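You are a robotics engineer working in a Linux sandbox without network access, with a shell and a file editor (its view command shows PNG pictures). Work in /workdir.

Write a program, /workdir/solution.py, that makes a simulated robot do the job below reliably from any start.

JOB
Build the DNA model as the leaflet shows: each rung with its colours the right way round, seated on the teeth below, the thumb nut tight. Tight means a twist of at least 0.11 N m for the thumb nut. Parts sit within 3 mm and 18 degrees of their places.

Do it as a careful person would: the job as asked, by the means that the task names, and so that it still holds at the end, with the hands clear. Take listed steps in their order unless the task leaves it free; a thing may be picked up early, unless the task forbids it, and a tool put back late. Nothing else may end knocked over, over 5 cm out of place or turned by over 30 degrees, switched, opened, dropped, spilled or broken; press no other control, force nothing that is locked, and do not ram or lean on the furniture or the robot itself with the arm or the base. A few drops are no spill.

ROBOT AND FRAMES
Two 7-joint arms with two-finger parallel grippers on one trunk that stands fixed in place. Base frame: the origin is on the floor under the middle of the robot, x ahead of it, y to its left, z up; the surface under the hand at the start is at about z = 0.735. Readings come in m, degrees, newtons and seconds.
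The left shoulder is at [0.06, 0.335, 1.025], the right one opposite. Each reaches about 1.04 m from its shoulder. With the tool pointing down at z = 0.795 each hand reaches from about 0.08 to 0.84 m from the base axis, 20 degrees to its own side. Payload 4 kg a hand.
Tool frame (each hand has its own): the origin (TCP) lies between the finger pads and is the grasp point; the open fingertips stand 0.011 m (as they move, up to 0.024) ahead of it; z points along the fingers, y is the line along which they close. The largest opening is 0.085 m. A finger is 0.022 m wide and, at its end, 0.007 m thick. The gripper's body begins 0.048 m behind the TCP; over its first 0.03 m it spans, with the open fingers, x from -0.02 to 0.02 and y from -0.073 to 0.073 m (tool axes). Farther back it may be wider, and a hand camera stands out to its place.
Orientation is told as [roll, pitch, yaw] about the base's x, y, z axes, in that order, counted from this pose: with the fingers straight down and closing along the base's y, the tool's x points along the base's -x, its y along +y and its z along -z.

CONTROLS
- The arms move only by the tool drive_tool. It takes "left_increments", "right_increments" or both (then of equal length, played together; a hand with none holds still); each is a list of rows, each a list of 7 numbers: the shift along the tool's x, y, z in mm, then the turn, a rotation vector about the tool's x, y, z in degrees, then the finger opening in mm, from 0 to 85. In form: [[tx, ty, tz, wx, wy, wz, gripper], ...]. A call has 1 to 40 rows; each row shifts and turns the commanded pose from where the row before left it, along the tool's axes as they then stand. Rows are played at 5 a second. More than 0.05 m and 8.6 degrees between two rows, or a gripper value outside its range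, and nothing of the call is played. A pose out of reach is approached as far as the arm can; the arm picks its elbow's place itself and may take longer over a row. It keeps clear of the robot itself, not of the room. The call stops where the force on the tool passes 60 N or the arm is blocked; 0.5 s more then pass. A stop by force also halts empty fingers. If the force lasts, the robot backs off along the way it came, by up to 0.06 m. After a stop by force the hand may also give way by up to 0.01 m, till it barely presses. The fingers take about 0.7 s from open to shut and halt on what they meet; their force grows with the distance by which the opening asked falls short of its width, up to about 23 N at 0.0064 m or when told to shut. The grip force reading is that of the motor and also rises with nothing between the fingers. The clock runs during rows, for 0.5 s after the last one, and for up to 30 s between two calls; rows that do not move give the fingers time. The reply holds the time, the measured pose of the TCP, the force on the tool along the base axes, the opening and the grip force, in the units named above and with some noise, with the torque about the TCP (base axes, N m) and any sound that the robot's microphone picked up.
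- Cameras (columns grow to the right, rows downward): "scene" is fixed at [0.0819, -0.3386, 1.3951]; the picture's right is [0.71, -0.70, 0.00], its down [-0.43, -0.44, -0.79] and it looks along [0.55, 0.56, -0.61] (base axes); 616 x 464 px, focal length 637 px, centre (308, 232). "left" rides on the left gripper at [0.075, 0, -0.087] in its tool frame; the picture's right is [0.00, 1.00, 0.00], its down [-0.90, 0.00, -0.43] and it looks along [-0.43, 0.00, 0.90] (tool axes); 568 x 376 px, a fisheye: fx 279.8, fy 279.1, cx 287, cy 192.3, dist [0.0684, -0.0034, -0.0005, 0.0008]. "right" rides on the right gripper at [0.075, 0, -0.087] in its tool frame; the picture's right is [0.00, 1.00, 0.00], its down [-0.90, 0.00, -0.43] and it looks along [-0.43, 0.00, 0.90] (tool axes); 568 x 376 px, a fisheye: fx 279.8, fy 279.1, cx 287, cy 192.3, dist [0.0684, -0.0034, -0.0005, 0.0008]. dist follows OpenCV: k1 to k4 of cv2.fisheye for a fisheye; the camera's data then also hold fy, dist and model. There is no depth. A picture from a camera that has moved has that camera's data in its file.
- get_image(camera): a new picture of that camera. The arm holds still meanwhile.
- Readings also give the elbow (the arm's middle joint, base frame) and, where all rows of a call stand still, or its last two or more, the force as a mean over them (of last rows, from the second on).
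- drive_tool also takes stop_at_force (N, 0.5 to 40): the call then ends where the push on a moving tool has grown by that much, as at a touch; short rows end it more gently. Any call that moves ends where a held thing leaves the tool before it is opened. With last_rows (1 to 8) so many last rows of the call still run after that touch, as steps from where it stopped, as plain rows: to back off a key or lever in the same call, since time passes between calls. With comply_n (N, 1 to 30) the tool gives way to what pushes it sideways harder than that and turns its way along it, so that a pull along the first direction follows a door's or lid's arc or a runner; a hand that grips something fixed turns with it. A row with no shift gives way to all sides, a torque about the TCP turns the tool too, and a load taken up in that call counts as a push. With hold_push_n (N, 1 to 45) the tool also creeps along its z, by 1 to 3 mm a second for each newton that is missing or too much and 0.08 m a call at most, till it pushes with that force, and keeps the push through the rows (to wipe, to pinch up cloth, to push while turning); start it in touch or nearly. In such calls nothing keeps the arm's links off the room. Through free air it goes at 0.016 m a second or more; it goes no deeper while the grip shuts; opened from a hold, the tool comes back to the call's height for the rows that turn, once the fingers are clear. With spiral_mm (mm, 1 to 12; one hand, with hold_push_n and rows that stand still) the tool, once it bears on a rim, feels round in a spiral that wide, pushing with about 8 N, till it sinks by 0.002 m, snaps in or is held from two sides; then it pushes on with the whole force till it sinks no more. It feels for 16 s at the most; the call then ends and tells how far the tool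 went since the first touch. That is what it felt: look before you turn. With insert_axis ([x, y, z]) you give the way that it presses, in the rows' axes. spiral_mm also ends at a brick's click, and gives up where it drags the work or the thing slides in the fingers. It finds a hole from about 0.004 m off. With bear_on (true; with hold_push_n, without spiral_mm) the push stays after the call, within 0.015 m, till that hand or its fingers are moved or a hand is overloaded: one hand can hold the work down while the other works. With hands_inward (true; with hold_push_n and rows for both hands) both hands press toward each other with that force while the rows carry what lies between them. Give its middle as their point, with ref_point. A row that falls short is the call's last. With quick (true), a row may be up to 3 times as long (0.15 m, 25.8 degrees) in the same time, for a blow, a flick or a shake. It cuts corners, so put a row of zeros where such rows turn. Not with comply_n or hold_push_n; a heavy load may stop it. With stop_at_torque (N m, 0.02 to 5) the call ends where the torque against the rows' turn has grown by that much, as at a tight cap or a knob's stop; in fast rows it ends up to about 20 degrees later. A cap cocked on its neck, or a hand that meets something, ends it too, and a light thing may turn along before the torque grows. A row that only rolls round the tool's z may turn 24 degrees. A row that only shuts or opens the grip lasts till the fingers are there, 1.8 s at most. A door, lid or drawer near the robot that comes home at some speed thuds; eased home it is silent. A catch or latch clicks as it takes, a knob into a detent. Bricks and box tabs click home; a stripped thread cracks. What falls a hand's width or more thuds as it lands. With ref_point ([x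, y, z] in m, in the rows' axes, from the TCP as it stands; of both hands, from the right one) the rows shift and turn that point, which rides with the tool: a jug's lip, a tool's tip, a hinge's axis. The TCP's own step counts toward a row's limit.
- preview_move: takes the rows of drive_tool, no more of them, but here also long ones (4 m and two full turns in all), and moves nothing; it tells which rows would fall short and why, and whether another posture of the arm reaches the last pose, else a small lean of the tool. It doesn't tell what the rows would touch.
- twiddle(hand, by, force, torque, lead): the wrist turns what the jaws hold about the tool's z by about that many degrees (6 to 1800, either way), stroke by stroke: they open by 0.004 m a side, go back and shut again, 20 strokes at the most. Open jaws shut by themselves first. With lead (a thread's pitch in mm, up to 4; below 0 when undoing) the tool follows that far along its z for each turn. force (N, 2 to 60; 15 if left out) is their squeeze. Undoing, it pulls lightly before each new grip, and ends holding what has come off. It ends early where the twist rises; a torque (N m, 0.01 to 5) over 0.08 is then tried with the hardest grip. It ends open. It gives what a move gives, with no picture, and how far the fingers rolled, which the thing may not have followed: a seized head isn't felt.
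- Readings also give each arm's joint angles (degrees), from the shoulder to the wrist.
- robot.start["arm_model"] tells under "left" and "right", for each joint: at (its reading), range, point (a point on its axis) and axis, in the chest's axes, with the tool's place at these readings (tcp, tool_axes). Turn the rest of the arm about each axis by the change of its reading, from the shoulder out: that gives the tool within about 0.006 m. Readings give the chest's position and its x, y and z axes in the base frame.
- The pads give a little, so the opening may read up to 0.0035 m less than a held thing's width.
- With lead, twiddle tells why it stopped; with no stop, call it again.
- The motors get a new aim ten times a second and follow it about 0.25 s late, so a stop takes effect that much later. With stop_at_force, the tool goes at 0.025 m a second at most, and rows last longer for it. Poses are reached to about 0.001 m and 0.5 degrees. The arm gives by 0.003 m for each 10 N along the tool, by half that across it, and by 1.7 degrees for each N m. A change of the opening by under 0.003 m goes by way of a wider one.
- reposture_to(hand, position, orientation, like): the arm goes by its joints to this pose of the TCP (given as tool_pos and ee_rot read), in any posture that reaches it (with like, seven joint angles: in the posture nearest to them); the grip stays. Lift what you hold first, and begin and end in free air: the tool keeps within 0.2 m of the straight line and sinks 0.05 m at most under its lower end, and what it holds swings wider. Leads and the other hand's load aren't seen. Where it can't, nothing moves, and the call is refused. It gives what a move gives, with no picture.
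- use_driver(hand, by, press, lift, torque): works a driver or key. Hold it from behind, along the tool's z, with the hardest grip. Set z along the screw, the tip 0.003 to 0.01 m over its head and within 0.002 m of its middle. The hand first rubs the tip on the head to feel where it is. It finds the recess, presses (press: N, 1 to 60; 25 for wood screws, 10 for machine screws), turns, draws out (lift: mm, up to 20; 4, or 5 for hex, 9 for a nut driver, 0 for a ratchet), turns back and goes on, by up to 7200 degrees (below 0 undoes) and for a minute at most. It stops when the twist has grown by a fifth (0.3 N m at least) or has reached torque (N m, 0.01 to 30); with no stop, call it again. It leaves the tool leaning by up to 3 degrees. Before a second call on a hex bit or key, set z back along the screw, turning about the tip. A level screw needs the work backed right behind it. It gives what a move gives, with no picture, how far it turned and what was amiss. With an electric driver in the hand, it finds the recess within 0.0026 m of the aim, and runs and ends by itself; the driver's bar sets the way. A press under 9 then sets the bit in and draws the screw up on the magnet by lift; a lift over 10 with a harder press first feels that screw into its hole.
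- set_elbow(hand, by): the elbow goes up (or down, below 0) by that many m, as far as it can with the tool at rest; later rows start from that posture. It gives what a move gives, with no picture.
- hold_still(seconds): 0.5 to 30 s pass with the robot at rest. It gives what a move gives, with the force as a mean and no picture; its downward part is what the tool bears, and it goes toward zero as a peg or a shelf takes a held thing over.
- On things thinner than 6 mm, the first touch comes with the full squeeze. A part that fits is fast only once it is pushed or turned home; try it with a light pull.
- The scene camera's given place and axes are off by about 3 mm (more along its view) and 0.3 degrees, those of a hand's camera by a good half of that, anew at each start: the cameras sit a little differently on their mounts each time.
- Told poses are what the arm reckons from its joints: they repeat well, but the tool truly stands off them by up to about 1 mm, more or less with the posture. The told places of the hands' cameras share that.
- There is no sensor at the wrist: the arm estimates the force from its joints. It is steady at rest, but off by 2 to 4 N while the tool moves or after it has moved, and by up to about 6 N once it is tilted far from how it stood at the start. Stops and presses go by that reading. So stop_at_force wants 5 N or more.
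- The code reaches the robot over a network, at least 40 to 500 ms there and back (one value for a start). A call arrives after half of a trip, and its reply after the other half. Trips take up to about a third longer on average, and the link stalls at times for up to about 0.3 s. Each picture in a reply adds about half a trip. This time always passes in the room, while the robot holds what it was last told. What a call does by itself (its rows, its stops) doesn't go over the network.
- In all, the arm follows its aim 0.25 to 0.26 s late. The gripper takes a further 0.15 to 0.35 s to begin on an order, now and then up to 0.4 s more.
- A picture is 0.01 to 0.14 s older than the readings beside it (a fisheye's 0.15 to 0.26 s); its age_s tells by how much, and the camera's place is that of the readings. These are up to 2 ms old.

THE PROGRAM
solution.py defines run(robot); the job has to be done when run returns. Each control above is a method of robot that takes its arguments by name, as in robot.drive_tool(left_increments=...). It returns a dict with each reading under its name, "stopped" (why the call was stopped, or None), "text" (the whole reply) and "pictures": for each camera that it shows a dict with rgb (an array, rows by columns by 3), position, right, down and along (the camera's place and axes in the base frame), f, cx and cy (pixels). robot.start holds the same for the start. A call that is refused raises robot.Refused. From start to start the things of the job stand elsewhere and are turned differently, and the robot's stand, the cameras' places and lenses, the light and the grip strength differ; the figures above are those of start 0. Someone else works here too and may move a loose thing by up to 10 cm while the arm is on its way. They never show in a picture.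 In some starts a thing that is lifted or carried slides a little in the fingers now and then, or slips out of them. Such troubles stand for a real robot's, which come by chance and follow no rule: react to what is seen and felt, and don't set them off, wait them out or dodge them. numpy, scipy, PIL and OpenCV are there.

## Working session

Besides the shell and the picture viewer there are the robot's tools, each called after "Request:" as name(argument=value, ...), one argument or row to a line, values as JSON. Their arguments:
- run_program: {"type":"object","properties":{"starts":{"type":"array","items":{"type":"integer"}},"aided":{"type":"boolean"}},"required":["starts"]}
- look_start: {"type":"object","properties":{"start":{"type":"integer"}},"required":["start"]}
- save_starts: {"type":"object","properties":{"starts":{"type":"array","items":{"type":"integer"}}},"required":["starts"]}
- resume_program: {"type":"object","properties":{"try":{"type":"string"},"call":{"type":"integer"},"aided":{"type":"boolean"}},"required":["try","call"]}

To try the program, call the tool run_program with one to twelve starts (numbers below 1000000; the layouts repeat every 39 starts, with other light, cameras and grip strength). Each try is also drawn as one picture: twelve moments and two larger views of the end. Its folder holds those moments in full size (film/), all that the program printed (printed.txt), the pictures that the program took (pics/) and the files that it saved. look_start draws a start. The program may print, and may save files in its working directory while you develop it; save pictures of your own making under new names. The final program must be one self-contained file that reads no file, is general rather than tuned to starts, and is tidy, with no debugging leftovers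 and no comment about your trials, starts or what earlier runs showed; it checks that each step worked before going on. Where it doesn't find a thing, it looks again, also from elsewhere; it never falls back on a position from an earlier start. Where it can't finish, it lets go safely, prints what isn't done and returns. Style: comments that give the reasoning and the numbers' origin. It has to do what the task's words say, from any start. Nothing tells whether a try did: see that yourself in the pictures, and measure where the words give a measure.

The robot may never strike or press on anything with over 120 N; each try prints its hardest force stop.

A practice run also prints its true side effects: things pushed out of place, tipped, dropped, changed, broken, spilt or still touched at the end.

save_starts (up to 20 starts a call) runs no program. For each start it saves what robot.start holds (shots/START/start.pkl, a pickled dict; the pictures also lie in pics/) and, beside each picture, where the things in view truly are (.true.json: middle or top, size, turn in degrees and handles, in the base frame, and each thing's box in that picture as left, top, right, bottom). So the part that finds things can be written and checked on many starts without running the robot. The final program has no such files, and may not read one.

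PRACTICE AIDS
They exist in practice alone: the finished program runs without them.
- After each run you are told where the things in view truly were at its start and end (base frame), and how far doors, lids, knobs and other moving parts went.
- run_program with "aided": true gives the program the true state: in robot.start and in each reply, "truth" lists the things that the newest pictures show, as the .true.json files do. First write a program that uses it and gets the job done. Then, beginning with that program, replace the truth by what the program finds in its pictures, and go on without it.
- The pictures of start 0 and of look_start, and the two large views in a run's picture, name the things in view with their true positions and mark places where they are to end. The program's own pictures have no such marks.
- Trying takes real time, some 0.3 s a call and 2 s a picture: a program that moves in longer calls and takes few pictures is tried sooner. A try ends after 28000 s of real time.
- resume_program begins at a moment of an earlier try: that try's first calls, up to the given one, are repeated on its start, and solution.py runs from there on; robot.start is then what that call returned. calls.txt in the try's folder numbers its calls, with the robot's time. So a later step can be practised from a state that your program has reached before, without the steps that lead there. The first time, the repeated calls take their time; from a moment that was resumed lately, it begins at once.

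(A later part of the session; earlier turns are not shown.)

```bash
cd /workdir && sed -n 1,26p runs/016_start2/log.txt | cut -c1-260; echo ...; sed -n 86,205p runs/016_start2/log.txt | cut -c1-220
```

```text
   5.8 cal left [158. 141. 110.] [ 0.6149 -0.5658  0.6664]
  23.4 cal right [215. 189. 147.] [-1.1603  0.8648 -2.9124]
  23.4 swivel right -17 [-0.0441 -0.2848  1.43  ] [-26.6 -15.1 -36.3 121.9  -9.4  70.6 174.4]
  28.6 === step 0 round 0 cpu 1
  70.8 survey 6 [571.7, 144.4, 735.0, 0.0, 0.0, -20.2] rrryyryrryyn
  70.8 way left direct 0.8 [406.2, -105.1, 744.8, 0.0, 2.7, -120.7] [-11.1, 1.6, 18.9, 180.0, 36.0, 172.0]
  92.7 examine 8 red [407.3, -105.4, 745.2, -0.0, 2.4, -121.4] 90 0.61 [ 1.1 -0.2  0.4] TRUE green and d=[0.3, -0.4, -0.8] yaw -121.0 tilt 90
 100.6 closed 0.015 35.9 [0.3, 0.8, -0.3, 0.1, -0.2, 0.0] [0.1 0.1 1.9]
 106.2 in hand 9 [-0.6, -0.0, -0.1, 0.0, 1.1, 1.7] 0.44 TRUE green and d=[1.7, -0.6, -0.1] yaw -122.0 tilt 91
 106.2 roll in hand 80 was 90
 106.2 set down [280.0, 350.0, 763.9, -57.0, 0.0, -120.0] [288.3, 331.0, 774.8, -117.7, 18.7, 91.4]
 119.7 down [-0.3, 0.1, 0.4, -0.0, 0.2, 0.1] [0.3 1.6 5.7]
 123.0 === step 0 round 1 cpu 10
 167.1 survey 15 [571.2, 144.9, 735.0, 0.0, 0.0, -20.0] yrryryrryyrn
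 167.1 way left direct 0.8 [268.6, 352.2, 744.7, 0.0, 2.5, -117.8] [-11.1, 1.6, 18.9, 180.0, 36.0, 172.0]
 189.4 examine 17 red [269.6, 352.8, 745.5, 0.0, 2.5, -118.0] 90 0.64 [1.  0.6 0.9] TRUE green and d=[-0.4, 0.8, -0.5] yaw -118.0 tilt 90
 196.8 closed 0.0095 36.2 [-0.0, 0.4, 0.1, 0.2, 0.2, 0.2] [-1.9 -0.8  2.5]
 202.3 in hand 18 [-0.5, 0.0, -0.2, -0.0, -3.1, -0.2] 0.76 TRUE green and d=[0.4, 0.7, -1.1] yaw -119.0 tilt 88
 202.3 roll in hand -90 was 90
 202.3 set down [280.0, 200.0, 763.9, -57.0, 0.0, -120.0] [311.8, 221.7, 774.8, -117.7, 18.7, 91.4]
 215.4 down [-0.3, 0.7, 0.1, 0.0, 0.3, 0.1] [0.2 2.6 2.4]
 218.5 === step 0 round 2 cpu 19
 261.6 survey 24 [571.3, 144.7, 735.0, 0.0, 0.0, -19.9] ryyryrrrryyn
 261.6 way left direct 0.8 [478.9, 444.0, 760.7, -0.0, -0.3, -89.4] [-11.1, 1.6, 18.9, 180.0, 36.0, 172.0]
 283.8 examine 26 red [478.4, 444.2, 760.0, -0.0, -0.1, -89.8] 0 0.78 [-0.6  0.3 -0.6] TRUE green and d=[-0.6, 0.2, -1.0] yaw -90.0 tilt 0
 290.4 closed 0.0218 35.9 [0.1, -0.9, -0.6, -0.3, -0.2, 0.2] [-0.6 -0.7  3.1]
...
 781.2 top 0.81 1
 781.2 rod 78 [572.5, 143.9, 734.3, -0.1, -0.2, -19.7] 0.81 [572.2 144.4 947.8] 0.81
 781.2 check 78 [0.4, -0.2, -0.3, 0.0, -0.1, 0.4] TRUE blue and  d=[-0.8, -0.1, -1.5] yaw -62.0 tilt 0
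 781.2 === step 5 round 0 cpu 53
 825.2 survey 84 [571.3, 144.8, 735.0, 0.0, 0.0, -19.7] yrrryrn
 825.2 way right FERRY 0.8 [277.9, 204.2, 745.6, -0.0, 2.9, -109.3] [-23.5, 0.0, 18.0, 180.0, 0.0, 0.0]
 844.0 examine 86 red [279.1, 204.1, 745.5, -0.0, 2.2, -109.4] 90 0.73 [ 1.1 -0.1 -0. ] TRUE green and d=[0.1, 0.1, -0.5] yaw -110.0 tilt 90
 851.3 closed 0.0092 35.7 [-0.1, 0.4, -0.9, -0.1, 0.1, -0.0] [-0.4 -0.7  1.2]
 856.9 in hand 87 [-0.1, 0.1, 0.2, -0.0, -0.8, 0.3] 0.78 TRUE green and d=[-0.2, 0.8, 0.6] yaw -109.0 tilt 90
 856.9 roll in hand 90 was 90
 856.9 set down [360.0, 100.0, 761.5, -57.0, 0.0, -120.0] [384.8, 112.8, 771.3, 123.0, 0.0, -120.0]
 862.2 stopped right stopped in row 12 (right hand): the held thing left the tool; the commanded pose is now the measured one [378.9, -151.7, 1030.9, 179.8, -0.2, -160.7] [-1.   0.4  0.1]
 862.2 SETBACK the right arm was stopped: stopped in row 12 (right hand): the held thing left the tool; the commanded pose is now the measured one
 862.2 === step 5 round 1 cpu 65
 910.1 survey 93 [571.3, 145.3, 735.0, 0.0, 0.0, -19.6] ryryrrn
 910.1 way left direct 0.22 [349.3, -48.7, 744.4, -0.0, 0.3, -127.2] [11.1, -1.6, 18.9, 180.0, 36.0, -8.0]
 937.1 examine 95 red [350.7, -50.4, 745.1, -0.0, 0.0, -127.7] 0 0.81 [ 1.4 -1.7  0.7] TRUE green and d=[0.7, -1.4, 0.1] yaw -127.0 tilt 0
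 943.8 closed 0.0218 35.1 [0.4, 0.0, -0.3, -0.0, 0.0, -0.1] [-1.9 -1.   0.6]
 961.1 in hand 97 [0.2, 0.1, 0.1, -0.0, 0.0, 2.6] 0.51 TRUE green and d=[-0.5, -0.4, 0.2] yaw 157.0 tilt 1
 961.1 rod 97 [572.6, 144.5, 734.6, 0.1, 0.0, -19.5] 0.91 [572.6 143.9 947.8] 0.96
 968.1 poke [0. 0. 0.] [-0.7 -0.3 -8. ] [-3.  -1.1  1.2]
 970.0 stopped left stopped in row 6 (left hand): the force on the tool changed by as much as was asked; the commanded pose now lies on the row's line, as far along as the tool got [564.2, 151.0, 956.2, 180.0, 36.2, 141.
 970.0 catch [564.2, 151.0, 956.2, 180.0, 36.2, 141.4] [-2.4 -0.6  0.5]
 978.1 seated [0.  0.1 0.9] [-0.1 -0.4  4.1]
 984.6 top 0.73 1
 984.6 rod 99 [572.7, 144.6, 734.6, 0.1, -0.2, -18.7] 0.79 [571.9 144.5 948.1] 0.94
 984.6 check 99 [-0.9, -0.1, -0.6, -0.0, -0.2, 2.7] TRUE green and d=[0.8, 0.1, -1.5] yaw 155.0 tilt 0
 984.6 === step 6 round 0 cpu 71
1021.0 survey 105 [571.4, 145.1, 735.0, 0.0, 0.0, -19.2] ryyrrn
1021.0 way left FERRY 0.65 [689.7, 487.4, 746.4, -0.0, 3.1, -30.4] [36.5, -0.0, 20.2, 180.0, 18.0, 180.0]
1041.9 examine 107 yellow [689.8, 487.7, 747.5, -0.0, 3.7, -30.6] 0 0.9 [0.1 0.4 1.1] TRUE blue and  d=[-0.2, -0.3, 0.5] yaw -31.0 tilt 4
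1049.1 closed 0.0187 35.5 [-0.2, 0.4, -0.4, -0.4, -0.1, -0.2] [-0.1  0.5  3.5]
1053.2 set down [320.0, -150.0, 744.5, 0.0, 0.0, -30.0] [351.6, -168.3, 764.7, 180.0, 18.0, 150.0]
1062.1 stopped left stopped in row 38 (left hand): the held thing left the tool; the commanded pose is now the measured one [381.5, 390.6, 1029.7, -179.7, 0.0, -108.3] [-0.6 -0.9  2.2]
1062.1 SETBACK the left arm was stopped: stopped in row 38 (left hand): the held thing left the tool; the commanded pose is now the measured one
1062.1 === step 6 round 1 cpu 77
1095.7 survey 113 [571.4, 145.0, 735.0, 0.0, 0.0, -18.9] ryryrn
1095.7 way left direct 0.8 [375.6, 381.6, 744.4, 0.0, 0.9, -76.2] [11.1, -1.6, 18.9, 180.0, 36.0, -8.0]
1119.4 examine 115 yellow [377.0, 381.8, 744.2, 0.0, 0.5, -76.8] -180 0.8 [ 1.4  0.2 -0.3] TRUE blue and  d=[1.0, -0.2, -0.8] yaw -77.0 tilt 180
1127.1 closed 0.0119 35.7 [-0.1, -0.4, -0.5, 0.1, 0.1, 0.1] [-1.7 -0.2  5.4]
1132.8 in hand 116 [3.5, -0.0, 0.3, 0.0, -0.5, 0.1] 0.78 TRUE blue and  d=[0.6, -0.6, -0.2] yaw -77.0 tilt 180
1132.8 roll in hand -180 was -180
1132.8 set down [320.0, -150.0, 763.9, 57.0, 0.0, 90.0] [336.7, -162.3, 774.8, -117.7, 18.7, 121.4]
1148.5 down [-0.5, -0.2, 0.4, -0.1, 0.2, 0.0] [-1.9  0.3  3.2]
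1151.8 === step 6 round 2 cpu 84
1197.4 survey 122 [571.3, 145.3, 735.0, 0.0, 0.0, -19.0] ryrryn
1197.4 way right direct 0.8 [313.2, -148.2, 744.5, 0.0, -2.3, 83.5] [11.1, -1.6, 18.9, 180.0, 36.0, -8.0]
1214.0 examine 124 yellow [314.0, -146.1, 744.1, 0.0, -2.6, 83.6] -90 0.74 [ 0.8  2.1 -0.4] TRUE blue and  d=[0.0, 1.9, -1.9] yaw 83.0 tilt 90
1221.4 closed 0.015 35.6 [0.4, -0.0, -0.6, 0.5, 0.2, -0.0] [-0.1 -1.1  0.1]
1224.1 stopped right stopped in row 1 (right hand): the held thing left the tool; the commanded pose is now the measured one [313.1, -159.3, 790.5, 179.9, 33.4, 83.9] [-0.6 -0.8  0. ]
1224.1 SETBACK the right arm was stopped on its way up: stopped in row 1 (right hand): the held thing left the tool; the commanded pose is now the measured one
1226.7 === step 6 round 3 cpu 90
1277.9 survey 130 [571.4, 145.1, 735.0, 0.0, 0.0, -19.3] ryyrrn
1277.9 way right direct 0.8 [285.2, -149.9, 744.4, 0.0, -0.0, 77.1] [11.1, -1.6, 18.9, 180.0, 36.0, -8.0]
1295.1 examine 132 yellow [286.7, -147.4, 743.1, 0.0, -0.4, 76.9] -180 0.81 [ 1.5  2.5 -1.3] TRUE blue and  d=[0.7, 2.6, -1.9] yaw 77.0 tilt 180
1302.3 closed 0.0119 35.6 [-0.1, 0.9, -1.0, -0.1, 0.1, 0.2] [-0.2 -0.7  3. ]
1308.0 in hand 133 [3.4, 0.0, -0.6, 0.0, 0.3, 0.7] 0.8 TRUE blue and  d=[0.4, 2.1, 0.1] yaw 77.0 tilt 180
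1308.0 roll in hand -180 was -180
1308.0 set down [320.0, 200.0, 763.9, 57.0, 0.0, 0.0] [307.7, 183.3, 774.8, -117.7, 18.7, 31.4]
1318.1 down [0.7, 0.2, -0.2, -0.1, -0.1, -0.1] [-2.7 -4.7 -0.2]
1321.2 === step 6 round 4 cpu 97
1376.1 survey 139 [571.3, 144.9, 735.0, 0.0, 0.0, -19.0] ryryrn
1376.1 way left direct 0.8 [324.6, 209.9, 744.3, -0.0, -0.0, -12.4] [11.1, -1.6, 18.9, 180.0, 36.0, -8.0]
1398.9 examine 141 yellow [325.9, 210.0, 743.9, -0.0, 0.0, -12.6] -180 0.79 [ 1.3  0.  -0.3] TRUE blue and  d=[0.9, -0.0, -1.1] yaw -12.0 tilt 180
1406.8 closed 0.0119 36.1 [-0.8, 0.0, -0.3, -0.2, 0.4, 0.1] [-0.8  1.3  6.7]
1413.2 in hand 142 [3.1, -0.1, -0.3, 0.0, 0.4, -0.5] 0.84 TRUE blue and  d=[0.9, -0.1, 0.2] yaw -13.0 tilt 179
1413.2 roll in hand -180 was -180
1413.2 set down [320.0, -150.0, 763.9, 57.0, 0.0, 90.0] [336.7, -162.3, 774.8, -117.7, 18.7, 121.4]
1427.9 down [0.3, -0.2, -0.2, 0.2, 0.2, 0.0] [-0.9  0.9  2.4]
1431.0 === step 6 round 5 cpu 103
1478.9 survey 148 [571.2, 144.8, 735.0, 0.0, 0.0, -19.2] rrryyn
1478.9 way right direct 0.77 [284.6, -149.9, 744.7, 0.0, -0.1, 87.8] [11.1, -1.6, 18.9, 180.0, 36.0, -8.0]
1496.0 examine 150 yellow [285.4, -147.5, 744.5, 0.0, -0.4, 87.6] 90 0.81 [ 0.7  2.5 -0.2] TRUE blue and  d=[0.4, 2.5, -1.5] yaw 88.0 tilt 90
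1503.3 closed 0.0092 35.7 [0.2, 0.5, -0.8, -0.1, 0.1, 0.0] [ 0.1 -0.6  1.7]
1508.8 in hand 151 [2.1, 0.0, -0.6, 0.0, 0.3, 0.4] 0.85 TRUE blue and  d=[0.7, 3.9, 0.9] yaw 88.0 tilt 90
1508.8 roll in hand 90 was 90
1508.8 set down [400.0, 150.0, 761.0, -57.0, 0.0, -120.0] [400.2, 116.4, 772.0, 121.7, 9.7, -135.2]
1522.8 down [-0.3, -0.2, -0.6, 0.5, 0.2, 0.1] [-1.6 -3.6 -0.4]
1526.0 === step 6 round 6 cpu 110
1571.8 swivel right 82 [ 0.0799 -0.6671  1.2761] [ -84.1   54.1 -122.4  111.9   43.5  100.5  136.8]
1582.4 survey 157 [571.4, 145.0, 735.0, 0.0, 0.0, -19.0] rryryn
1582.4 way left direct 0.76 [391.3, 150.2, 745.4, 0.0, 2.1, -123.0] [11.1, -1.6, 18.9, 180.0, 36.0, -8.0]
1609.5 examine 159 yellow [394.1, 149.7, 745.2, 0.1, 2.7, -122.3] 90 0.84 [ 2.8 -0.5 -0.3] TRUE blue and  d=[2.1, -0.3, -0.8] yaw -122.0 tilt 90
1617.2 closed 0.0092 35.1 [0.1, 0.0, -0.3, 0.1, -0.0, 0.2] [-0.2 -1.8  2.5]
1623.7 in hand 160 [0.0, 0.0, 0.0, 0.0, 0.7, -0.0] 0.11 TRUE blue and  d=[-1.3, -3.8, 16.2] yaw -122.0 tilt 90
1623.7 roll in hand 10 was 90
1623.7 set down [320.0, -200.0, 763.9, -57.0, 0.0, 0.0] [307.7, -183.3, 774.8, 117.7, 18.7, -31.4]
1636.8 down [-1.2, 0.9, 0.5, 0.1, -0.2, -0.3] [-0.2  1.2  4. ]
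1640.7 === step 6 round 7 cpu 117
1672.3 swivel right 83 [ 0.085  -0.6688  1.273 ] [ -83.1   54.5 -123.2  112.2   44.1  101.2  135.3]
1683.6 survey 166 [571.4, 145.2, 735.0, 0.0, 0.0, -19.1] ryrryn
1683.6 way right direct 0.8 [307.7, -218.7, 744.7, 0.0, 2.1, -23.3] [11.1, -1.6, 18.9, 180.0, 36.0, -8.0]
1702.7 examine 168 yellow [310.7, -218.8, 744.9, 0.0, 1.7, -23.3] 90 0.81 [ 3.  -0.1  0.2] TRUE blue and  d=[1.7, 0.2, -1.1] yaw -23.0 tilt 90
1710.2 closed 0.0187 36.1 [0.2, -0.5, -0.8, -0.0, 0.1, 0.0] [-1.3 -2.  -0.1]
1715.5 in hand 169 [0.6, -0.0, 0.4, -0.0, -0.9, 0.1] 0.85 TRUE blue and  d=[2.8, -0.4, 0.5] yaw -23.0 tilt 90
1715.5 roll in hand 100 was 90
1715.5 set down [320.0, 200.0, 763.9, -57.0, 0.0, -90.0] [336.7, 212.3, 774.8, 117.7, 18.7, -121.4]
1729.0 down [-0.1, 0.2, 0.2, 0.2, -0.2, 0.1] [ 0.2 -3.   1. ]
1732.8 === step 6 round 8 cpu 124
1780.6 swivel right 83 [ 0.0851 -0.6679  1.2749] [ -83.2   54.3 -122.5  111.8   43.9  100.9  136.4]
1792.0 survey 175 [571.3, 145.1, 735.0, 0.0, 0.0, -18.9] rryryn
1792.0 way left direct 0.63 [309.6, 202.6, 745.6, 0.0, 2.8, -82.9] [11.1, -1.6, 18.9, 180.0, 36.0, -8.0]
1818.6 examine 177 yellow [312.3, 202.0, 745.3, 0.0, 2.4, -82.9] 90 0.8 [ 2.6 -0.6 -0.4] TRUE blue and  d=[1.3, -0.0, -0.7] yaw -83.0 tilt 90
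1826.5 closed 0.0092 36.1 [0.1, -0.1, -0.0, 0.2, 0.3, -0.3] [ 0.1 -1.7  3.2]
1832.0 in hand 178 [0.3, 0.0, 0.0, 0.0, 0.4, 0.3] 0.97 TRUE blue and  d=[0.7, -0.4, -0.8] yaw -83.0 tilt 89
1832.0 roll in hand -90 was 90
1832.0 set down [320.0, -150.0, 761.0, -57.0, 0.0, -30.0] [353.6, -149.8, 772.0, 121.7, 9.7, -45.2]
1843.5 down [-0.4, -0.4, 0.2, 0.1, 0.1, -0.2] [ 0.6 -0.5  4.7]
1846.6 === step 6 round 9 cpu 131
1865.1 swivel left 73 [0.2889 0.583  1.271 ] [-45.8  55.1 -95.5  79.   62.2  93.2 142.8]
1877.5 swivel right 84 [ 0.0879 -0.6701  1.2719] [ -82.8   54.8 -123.5  111.9   44.1  101.8  134.9]
1888.8 survey 184 [571.2, 144.8, 735.0, 0.0, 0.0, -19.5] ryrryn
1888.8 way right direct 0.8 [312.7, -157.9, 744.5, -0.0, -1.4, -37.2] [11.1, -1.6, 18.9, 180.0, 36.0, -8.0]
1907.2 examine 186 yellow [315.1, -157.8, 744.7, 0.0, -2.6, -37.4] 90 0.85 [2.4 0.1 0.2] TRUE blue and  d=[1.1, 0.2, -1.3] yaw -37.0 tilt 90
1914.6 closed 0.0187 36.4 [0.6, -0.5, -0.2, 0.1, -0.1, -0.0] [-0.1 -1.8  0. ]
1920.2 in hand 187 [-0.2, -0.1, 0.5, -0.0, 0.0, -0.4] 0.78 TRUE blue and  d=[2.2, 0.2, -0.1] yaw -37.0 tilt 90
1920.2 roll in hand 90 was 90
1920.2 set down [320.0, 200.0, 763.9, -57.0, 0.0, -90.0] [336.7, 212.3, 774.8, 117.7, 18.7, -121.4]
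1932.2 down [0.1, -0.2, 0.2, 0.0, -0.1, 0.1] [-1.  -2.5 -1.3]
```

```bash
cd /workdir && for s in 21 22; do echo "#### $s"; grep -nE "SETBACK|FERRY|roll in|set down|short" runs/016_start$s/log.txt | cut -c1-170 | head -70; done
```

```text
#### 21
14: 142.5 SETBACK the left arm cannot reach [0.49 0.04 0.83]
18: 191.3 SETBACK the left arm cannot reach [0.57 0.04 0.84]
22: 241.4 SETBACK the left arm cannot reach [0.49 0.04 0.84]
25: 280.7 way left FERRY 0.8 [490.4, -51.7, 759.0, -0.0, 0.1, -90.0] [-23.5, 0.0, 18.0, 180.0, 0.0, 0.0]
26: 297.9 SETBACK the left arm cannot reach [ 0.49 -0.03  0.84]
29: 337.0 way left FERRY 0.8 [575.7, 72.6, 759.0, 0.0, 0.1, -89.9] [-23.5, 0.0, 18.0, 180.0, 0.0, 0.0]
32: 378.8 set down [320.0, -0.0, 744.5, 0.0, 0.0, 30.0] [299.6, -11.8, 762.5, 180.0, 0.0, 30.0]
33: 390.4 short [307.6, 25.4, 1018.2, 179.8, 0.1, 36.0] [299.6, -11.8, 787.5, 180.0, 0.0, 30.0] [ 1.5 -1.1 -1.1] [ 175.2  -36.    92.7   98.3   36.4   81.5 -123.9]
34: 390.4 SETBACK the left arm fell short
35: 390.4 set down [320.0, -0.0, 744.5, 0.0, 0.0, 30.0] [299.6, -11.8, 762.5, 180.0, 0.0, 30.0]
54: 530.9 way left FERRY 0.8 [574.1, 533.5, 760.8, 0.0, -0.6, -90.2] [-23.5, 0.0, 18.0, 180.0, 0.0, 0.0]
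57: 568.3 set down [320.0, -100.0, 744.5, 0.0, 0.0, 0.0] [296.5, -100.0, 762.5, 180.0, 0.0, 0.0]
58: 568.3 SETBACK the left arm cannot reach [ 0.3  -0.1   0.79]
59: 568.3 set down [320.0, -100.0, 744.5, 0.0, 0.0, 0.0] [296.5, -100.0, 762.5, 180.0, 0.0, 0.0]
63: 601.9 way left FERRY 0.8 [574.6, 409.7, 760.6, 0.0, -2.0, -90.6] [-23.5, 0.0, 18.0, 180.0, 0.0, 0.0]
66: 639.5 set down [320.0, -50.0, 744.5, 0.0, 0.0, 0.0] [296.5, -50.0, 762.5, 180.0, 0.0, 0.0]
151:1315.2 SETBACK the right arm was stopped: stopped in row 14 (right hand): the held thing left the tool; the commanded pose is now the measured one
154:1361.2 way left FERRY 0.69 [459.8, 546.0, 751.9, -0.3, 5.3, -176.7] [23.5, -0.0, 18.0, 180.0, 0.0, 180.0]
158:1393.4 roll in hand 0 was 0
159:1393.4 set down [320.0, -0.0, 744.5, 0.0, 0.0, 0.0] [338.0, -0.0, 764.7, 180.0, 18.0, 180.0]
179:1571.6 SETBACK the left arm was stopped: stopped in row 19 (left hand): the held thing left the tool; the commanded pose is now the measured one
194:1695.7 way left FERRY 0.66 [656.3, 613.4, 744.5, -0.1, -0.9, -159.5] [-37.4, 0.0, 20.0, 180.0, -15.0, 180.0]
198:1729.7 roll in hand 90 was 90
199:1729.7 set down [320.0, 450.0, 761.1, -57.0, 0.0, 0.0] [282.6, 466.8, 772.0, -122.1, -8.1, 167.3]
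201:1735.1 SETBACK the left arm was stopped: stopped in row 21 (left hand): the held thing left the tool; the commanded pose is now the measured one
217:1862.7 way left FERRY 0.68 [466.8, -74.1, 752.7, -0.1, -9.5, 16.7] [-42.0, 0.0, 18.0, 180.0, 0.0, 0.0]
221:1895.5 roll in hand 90 was 90
222:1895.5 set down [320.0, 150.0, 761.5, -57.0, 0.0, -30.0] [291.2, 184.1, 771.3, 123.0, 0.0, -30.0]
230:1982.5 roll in hand 100 was 90
231:1982.5 set down [320.0, 450.0, 763.9, -57.0, 0.0, 30.0] [301.0, 458.3, 774.8, 117.7, 18.7, -1.4]
239:2062.6 SETBACK the part slipped out
242:2063.5 SETBACK the left arm was stopped: stopped in row 2 (left hand): the held thing left the tool; the commanded pose is now the measured one
246:2097.2 way right FERRY 0.78 [270.6, 296.7, 744.3, -0.0, -0.3, 90.1] [-28.1, 0.0, 20.0, 180.0, -15.0, 0.0]
249:2123.9 set down [360.0, 150.0, 744.5, 0.0, 0.0, -30.0] [335.7, 164.0, 764.5, 180.0, -15.0, -30.0]
258:2227.4 SETBACK the left arm was stopped: stopped in row 10 (left hand): the held thing left the tool; the commanded pose is now the measured one
266:2294.8 roll in hand -180 was -180
267:2294.8 set down [280.0, 450.0, 763.9, 57.0, 0.0, 90.0] [296.7, 437.7, 774.8, -117.7, 18.7, 121.4]
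276:2379.8 roll in hand -180 was -180
277:2379.8 set down [320.0, 350.0, 763.9, 57.0, 0.0, 90.0] [336.7, 337.7, 774.8, -117.7, 18.7, 121.4]
284:2452.8 way right FERRY 0.78 [287.9, 350.3, 745.5, 0.0, -2.5, 88.1] [-28.1, 0.0, 20.0, 180.0, -15.0, 0.0]
288:2487.9 roll in hand 90 was 90
289:2487.9 set down [400.0, -150.0, 761.1, -57.0, 0.0, 150.0] [415.9, -178.6, 772.0, 122.1, -8.1, 162.7]
298:2597.2 roll in hand 90 was 90
299:2597.2 set down [320.0, 450.0, 761.0, -57.0, 0.0, 0.0] [349.0, 467.0, 772.0, 121.7, 9.7, -15.2]
#### 22
18: 175.8 way left FERRY 0.8 [575.7, 430.3, 759.9, 0.0, -0.3, -90.0] [-23.5, 0.0, 18.0, 180.0, 0.0, 0.0]
21: 213.2 set down [320.0, -150.0, 744.5, 0.0, 0.0, -150.0] [340.4, -138.2, 762.5, -180.0, 0.0, -150.0]
93: 769.2 way left FERRY 0.78 [659.0, 497.8, 747.6, 0.0, -5.0, -60.3] [-28.1, 0.0, 20.0, 180.0, -15.0, 0.0]
96: 805.5 set down [360.0, -150.0, 744.5, 0.0, 0.0, -30.0] [335.7, -136.0, 764.5, 180.0, -15.0, -30.0]
104: 892.0 SETBACK the right arm was stopped: stopped in row 21 (right hand): the held thing left the tool; the commanded pose is now the measured one
107: 935.6 way left FERRY 0.38 [730.8, 299.4, 744.5, -0.0, -0.4, 102.5] [-12.3, 0.0, 19.9, 180.0, 36.0, 0.0]
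110: 963.8 set down [320.0, -200.0, 744.5, 0.0, 0.0, 30.0] [309.4, -206.1, 764.4, 180.0, 36.0, 30.0]
157:1313.1 way left FERRY 0.1 [463.9, -122.8, 747.1, -0.1, -4.8, 91.5] [53.2, 0.0, 19.9, 180.0, 36.0, 0.0]
161:1342.3 roll in hand 140 was 150
162:1342.3 set down [320.0, -150.0, 761.0, -57.0, 0.0, -30.0] [369.6, -159.0, 772.0, 121.7, 9.7, -45.2]
170:1427.0 roll in hand 90 was 90
171:1427.0 set down [360.0, -0.0, 763.9, -57.0, 0.0, -120.0] [380.6, 2.3, 774.8, 117.7, 18.7, -151.4]
178:1526.3 SETBACK the fingers closed on nothing
181:1562.3 way left FERRY 0.8 [393.4, -77.5, 747.5, -0.0, 0.8, -115.2] [-23.5, 0.0, 18.0, 180.0, 0.0, 0.0]
185:1599.8 roll in hand 90 was 90
186:1599.8 set down [320.0, 400.0, 761.5, -57.0, 0.0, 0.0] [296.5, 415.1, 771.3, 123.0, 0.0, 0.0]
194:1682.5 roll in hand 90 was 90
195:1682.5 set down [320.0, -200.0, 763.9, -57.0, 0.0, 0.0] [307.7, -183.3, 774.8, 117.7, 18.7, -31.4]
203:1762.7 roll in hand 90 was 90
204:1762.7 set down [360.0, -100.0, 763.9, -57.0, 0.0, -120.0] [380.6, -97.7, 774.8, 117.7, 18.7, -151.4]
208:1830.6 way left FERRY 0.8 [356.8, -96.8, 747.3, -0.0, -1.1, -113.5] [-23.5, 0.0, 18.0, 180.0, 0.0, 0.0]
212:1867.0 roll in hand 90 was 90
213:1867.0 set down [320.0, 350.0, 761.5, -57.0, 0.0, 0.0] [296.5, 365.1, 771.3, 123.0, 0.0, 0.0]
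221:1949.3 roll in hand -10 was 90
222:1949.3 set down [320.0, -200.0, 763.9, -57.0, 0.0, 0.0] [307.7, -183.3, 774.8, 117.7, 18.7, -31.4]
230:2030.7 roll in hand 90 was 90
231:2030.7 set down [360.0, -100.0, 763.9, -57.0, 0.0, -120.0] [380.6, -97.7, 774.8, 117.7, 18.7, -151.4]
235:2098.8 way left FERRY 0.8 [354.1, -97.3, 747.0, 0.0, 1.3, -117.9] [23.5, -0.0, 18.0, 180.0, 0.0, 180.0]
239:2128.7 roll in hand 100 was 90
240:2128.7 set down [320.0, 400.0, 761.5, -57.0, 0.0, 0.0] [343.5, 415.1, 771.3, -123.0, 0.0, -180.0]
```

```bash
cd /workdir && echo "## 21"; sed -n 1,36p runs/016_start21/log.txt | cut -c1-200; echo "## 36"; grep -nE "survey|move stand|SETBACK|closed 0.00|swivel" runs/016_start36/log.txt | cut -c1-200 | head -24;  echo "## 20"; tail -22 runs/016_start20/log.txt | cut -c1-200 | head -12; grep -n "move stand" runs/016_start*/log.txt | cut -c1-200
```

```text
## 21
   5.4 cal left [169. 150. 119.] [-1.3054  0.7002 -1.0441]
   5.4 swivel left 73 [0.103  0.6282 1.3192] [ 96.8 -46.3  45.8 125.7  31.3  90.4 118.7]
  20.7 cal right [176. 159. 129.] [-0.2628 -0.4999  1.7635]
  20.7 swivel right -11 [-0.0381 -0.3152  1.4339] [-12.1 -13.2 -26.3 122.2  -6.1  69.6 168.4]
  25.4 === step 0 round 0 cpu 1
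  41.8 swivel left 73 [0.287  0.5818 1.2751] [130.1 -54.5  82.8  82.4  61.3  92.4 142.6]
  63.2 survey 6 [478.0, 252.2, 735.0, 0.0, 0.0, 156.4] ryrryyrrryyn
  63.2 move stand [478.0, 252.2, 735.0, 0.0, 0.0, 156.4] [520.0, 252.2, 735.0, 0.0, 0.0, 156.4] -0.0615 0.2153
  82.7 rod 8 [478.3, 251.8, 734.6, -0.1, 0.1, 156.6] 0.89 [477.9 251.4 947.9] 0.89
  88.5 closed 0.0076 41.4 [0.5, 0.2, -0.5, -0.0, 0.1, -0.0] [ 0.6 -0.6 -0.7]
  93.8 === step 0 round 1 cpu 8
 131.5 survey 14 [519.8, 253.2, 735.0, 0.0, 0.0, 156.1] ryyrryrrryyn
 131.5 way left direct 0.54 [490.2, 72.8, 758.5, 0.0, -0.0, -89.7] [11.1, -1.6, 18.9, 180.0, 36.0, -8.0]
 142.5 SETBACK the left arm cannot reach [0.49 0.04 0.83]
 142.5 === step 0 round 2 cpu 15
 180.3 survey 20 [519.8, 253.3, 735.0, 0.0, 0.0, 156.3] ryryyrrrryyn
 180.3 way left direct 0.29 [575.5, 73.0, 759.6, 0.0, -0.8, -90.1] [11.1, -1.6, 18.9, 180.0, 36.0, -8.0]
 191.3 SETBACK the left arm cannot reach [0.57 0.04 0.84]
 191.3 === step 0 round 3 cpu 20
 229.8 survey 26 [520.0, 253.4, 735.0, 0.0, 0.0, 156.2] yrrryrryyryn
 229.8 way left direct 0.25 [490.2, 73.3, 759.2, -0.0, -0.4, -89.8] [11.1, -1.6, 18.9, 180.0, 36.0, -8.0]
 241.4 SETBACK the left arm cannot reach [0.49 0.04 0.84]
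 241.4 === step 0 round 4 cpu 27
 280.7 survey 32 [520.0, 253.1, 735.0, 0.0, 0.0, 156.5] rryrryrryyyn
 280.7 way left FERRY 0.8 [490.4, -51.7, 759.0, -0.0, 0.1, -90.0] [-23.5, 0.0, 18.0, 180.0, 0.0, 0.0]
 297.9 SETBACK the left arm cannot reach [ 0.49 -0.03  0.84]
 297.9 === step 0 round 5 cpu 39
 337.0 survey 38 [519.8, 253.6, 735.0, 0.0, 0.0, 156.1] ryrryrrryyyn
 337.0 way left FERRY 0.8 [575.7, 72.6, 759.0, 0.0, 0.1, -89.9] [-23.5, 0.0, 18.0, 180.0, 0.0, 0.0]
 367.2 examine 40 red [574.4, 72.5, 759.9, 0.0, 0.5, -90.1] 0 0.92 [-1.3 -0.2  0.9] TRUE green and d=[-0.6, 0.5, -1.1] yaw -90.0 tilt 0
 374.3 closed 0.0119 41.6 [0.3, -0.4, 0.3, 0.2, 0.3, -0.1] [ 1.  -0.5  1.3]
 378.8 set down [320.0, -0.0, 744.5, 0.0, 0.0, 30.0] [299.6, -11.8, 762.5, 180.0, 0.0, 30.0]
 390.4 short [307.6, 25.4, 1018.2, 179.8, 0.1, 36.0] [299.6, -11.8, 787.5, 180.0, 0.0, 30.0] [ 1.5 -1.1 -1.1] [ 175.2  -36.    92.7   98.3   36.4   81.5 -123.9]
 390.4 SETBACK the left arm fell short
 390.4 set down [320.0, -0.0, 744.5, 0.0, 0.0, 30.0] [299.6, -11.8, 762.5, 180.0, 0.0, 30.0]
 392.1 === step 0 round 6 cpu 53
## 36
3:  26.4 swivel right -17 [-0.0441 -0.2799  1.429 ] [-28.8 -15.4 -38.1 121.7  -9.7  70.8 175.1]
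5:  77.8 survey 6 [709.3, 71.4, 735.0, 0.0, 0.0, -17.1] rrrrryryyyyn
6:  77.8 move stand [709.3, 71.4, 735.0, 0.0, 0.0, -17.1] [669.8, 85.8, 735.0, 0.0, 0.0, -17.1] -0.2522 0.1363
9: 115.2 SETBACK the fingers closed on nothing
11: 156.6 survey 14 [622.0, 68.6, 735.0, 0.0, 0.0, -22.5] rrryrryyyryn
25: 282.7 survey 26 [622.0, 68.9, 735.0, 0.0, 0.0, -22.4] ryrryyryyrn
37: 405.6 survey 38 [621.8, 68.4, 735.0, 0.0, 0.0, -22.0] rrryyryryn
49: 538.2 survey 50 [622.0, 68.7, 735.0, 0.0, 0.0, -22.6] rryyryryyn
61: 658.5 survey 62 [622.1, 68.6, 735.0, 0.0, 0.0, -22.2] rrrryyyn
75: 756.5 swivel left 72 [0.286  0.5809 1.2759] [-45.9  54.3 -94.2  79.2  61.3  92.  142.7]
76: 782.7 survey 74 [621.8, 68.6, 735.0, 0.0, 0.0, -22.0] rrryryn
83: 870.7 swivel left 75 [0.2919 0.5861 1.2651] [-45.8  56.  -97.1  79.3  63.5  94.  141.7]
84: 896.4 survey 82 [622.0, 68.9, 735.0, 0.0, 0.0, -22.0] ryrrryn
98: 976.9 swivel left 72 [0.3639 0.5049 1.2569] [-27.9  57.3 -96.5  98.8  79.1  61.6 139.9]
99: 989.2 swivel left 73 [0.2889 0.5819 1.2723] [-45.6  54.9 -95.5  79.   62.2  93.2 142.4]
100:1016.0 survey 94 [621.9, 68.8, 735.0, 0.0, 0.0, -21.9] rrryyn
114:1106.5 swivel left 74 [0.289  0.584  1.2699] [-45.9  55.2 -96.1  79.6  62.7  93.2 141.8]
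115:1132.5 survey 106 [622.0, 68.9, 735.0, 0.0, 0.0, -21.8] rryrn
127:1237.3 swivel left 76 [0.2911 0.5879 1.265 ] [-46.1  56.1 -97.5  79.4  63.6  94.  141.5]
128:1250.7 swivel right 83 [ 0.085  -0.6679  1.2749] [ -83.1   54.3 -123.5  111.8   43.8  101.4  135.4]
129:1263.6 survey 118 [622.2, 68.3, 735.0, 0.0, 0.0, -21.9] rryn
136:1348.4 swivel left 74 [0.2898 0.5841 1.269 ] [-45.9  55.3 -96.3  79.2  62.5  93.5 142.5]
137:1361.4 swivel right 82 [ 0.0789 -0.6651  1.28  ] [ -84.2   53.5 -122.8  111.9   43.5  100.4  136.6]
138:1374.2 survey 126 [622.2, 68.9, 735.0, 0.0, 0.0, -21.9] ryrn
## 20
3344.9 set down [360.0, -100.0, 742.2, 0.0, 0.0, 0.0] [360.0, -100.0, 762.5, 180.0, 0.0, 0.0]
3356.6 down [-0.0, 0.0, -1.1, -0.2, -0.2, -0.0] [0.7 0.2 2.7]
3362.5 === step 11 round 8 cpu 226
3391.8 swivel right 78 [ 0.07  -0.656  1.291] [ -85.7   51.4 -120.6  111.7   42.7   98.2  139.8]
3402.2 survey 349 [679.1, 51.0, 735.0, 0.0, 0.0, -57.8] n
3402.2 way left direct 0.8 [356.9, -100.4, 742.0, 0.3, -0.4, -0.0] [-0.0, 0.0, 20.3, 180.0, 0.0, 90.0]
3421.0 examine 351 nut [359.8, -99.3, 741.8, 0.8, 0.4, 0.0] 0 0.98 [ 2.8  1.1 -0.2] TRUE thumb nut d=[0.8, 0.7, -0.2] yaw 134.0 tilt 0
3426.9 closed 0.0288 29.1 [-0.3, -0.6, -0.0, -0.0, -0.1, 0.3] [ 0.8  0.  -0.6]
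3430.8 SETBACK the left arm cannot reach [0.68 0.05 1.01]
3430.8 set down [400.0, 50.0, 742.2, 0.0, 0.0, 0.0] [400.0, 50.0, 762.5, 180.0, 0.0, 0.0]
3443.6 down [-0.0, -0.2, -0.0, -0.1, -0.3, -0.1] [1.9 1.1 0.4]
3448.9 === step 11 round 9 cpu 231
runs/016_start20/log.txt:6:  77.9 move stand [720.6, 36.2, 735.0, 0.0, 0.0, -58.3] [681.1, 50.6, 735.0, 0.0, 0.0, -58.3] -0.4668 -0.0775
runs/016_start21/log.txt:8:  63.2 move stand [478.0, 252.2, 735.0, 0.0, 0.0, 156.4] [520.0, 252.2, 735.0, 0.0, 0.0, 156.4] -0.0615 0.2153
runs/016_start23/log.txt:6:  64.4 move stand [724.8, 238.1, 735.0, 0.0, 0.0, 122.9] [685.3, 252.5, 735.0, 0.0, 0.0, 122.9] -0.1376 0.2612
runs/016_start36/log.txt:6:  77.8 move stand [709.3, 71.4, 735.0, 0.0, 0.0, -17.1] [669.8, 85.8, 735.0, 0.0, 0.0, -17.1] -0.2522 0.1363
```

```bash
cd /workdir && for s in 2 20 21 22 23 26 33 36; do echo "## $s: closes $(grep -c ' closed ' runs/016_start$s/log.txt) slips $(grep -c 'stopped.*held thing left' runs/016_start$s/log.txt) swivel $(grep -c swivel runs/016_start$s/log.txt) catch $(grep -c catch runs/016_start$s/log.txt)";  grep -E "^ *[0-9.]+ (stopped.*held thing left)|SETBACK the (part|rung|nut|stand|next)" runs/016_start$s/log.txt | sed 's/stopped in row//; s/the commanded pose is now the measured one//' | cut -c1-150; done
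```

```text
## 2: closes 19 slips 6 swivel 8 catch 3
 862.2 stopped right  12 (right hand): the held thing left the tool;  [378.9, -151.7, 1030.9, 179.8, -0.2, -160.7] [-1.   0.4  0.1]
1062.1 stopped left  38 (left hand): the held thing left the tool;  [381.5, 390.6, 1029.7, -179.7, 0.0, -108.3] [-0.6 -0.9  2.2]
1224.1 stopped right  1 (right hand): the held thing left the tool;  [313.1, -159.3, 790.5, 179.9, 33.4, 83.9] [-0.6 -0.8  0. ]
## 20: closes 35 slips 0 swivel 36 catch 3
2278.9 SETBACK the next part is not to be seen
2493.3 SETBACK the part has slid in the fingers
## 21: closes 27 slips 10 swivel 17 catch 2
1315.2 stopped right  14 (right hand): the held thing left the tool;  [380.1, -150.1, 1029.9, 179.8, 0.1, -12.9] [-3.4 -0.9 -2. ]
1571.6 stopped left  19 (left hand): the held thing left the tool;  [380.9, 390.1, 1029.1, 180.0, -0.1, 72.2] [ 0.7 -3.1  1.5]
1735.1 stopped left  21 (left hand): the held thing left the tool;  [380.0, 390.5, 1030.7, 180.0, 0.1, 72.5] [ 0.4 -1.8  0.5]
2062.6 SETBACK the part slipped out
2063.5 stopped left  2 (left hand): the held thing left the tool;  [265.9, 406.5, 1015.5, 179.9, 37.1, 33.5] [2.2 1.  1.2]
2227.4 stopped left  10 (left hand): the held thing left the tool;  [382.0, 389.8, 1030.9, 179.8, 0.1, 14.6] [ 0.3 -0.7  2.2]
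## 22: closes 24 slips 2 swivel 2 catch 6
 892.0 stopped right  21 (right hand): the held thing left the tool;  [380.1, -148.7, 1029.8, 179.8, -0.4, 90.0] [-0.8 -0.9  1.6]
## 23: closes 21 slips 0 swivel 24 catch 5
1161.2 SETBACK the part looks different from every side
1275.3 SETBACK the part looks different from every side
## 26: closes 15 slips 2 swivel 5 catch 0
 840.4 stopped left  2 (left hand): the held thing left the tool;  [297.5, -139.4, 789.4, 179.9, 35.8, 15.9] [-0.3  0.7  2.1]
## 33: closes 23 slips 4 swivel 17 catch 3
1001.1 stopped right  15 (right hand): the held thing left the tool;  [420.8, -103.6, 1026.5, 178.2, 8.6, 150.5] [-2.8  1.4 -0.2]
1930.4 stopped left  34 (left hand): the held thing left the tool;  [407.0, -86.7, 1015.9, 179.3, -0.1, -115.6] [-6.1 -1.2  0.5]
## 36: closes 19 slips 0 swivel 19 catch 4
```

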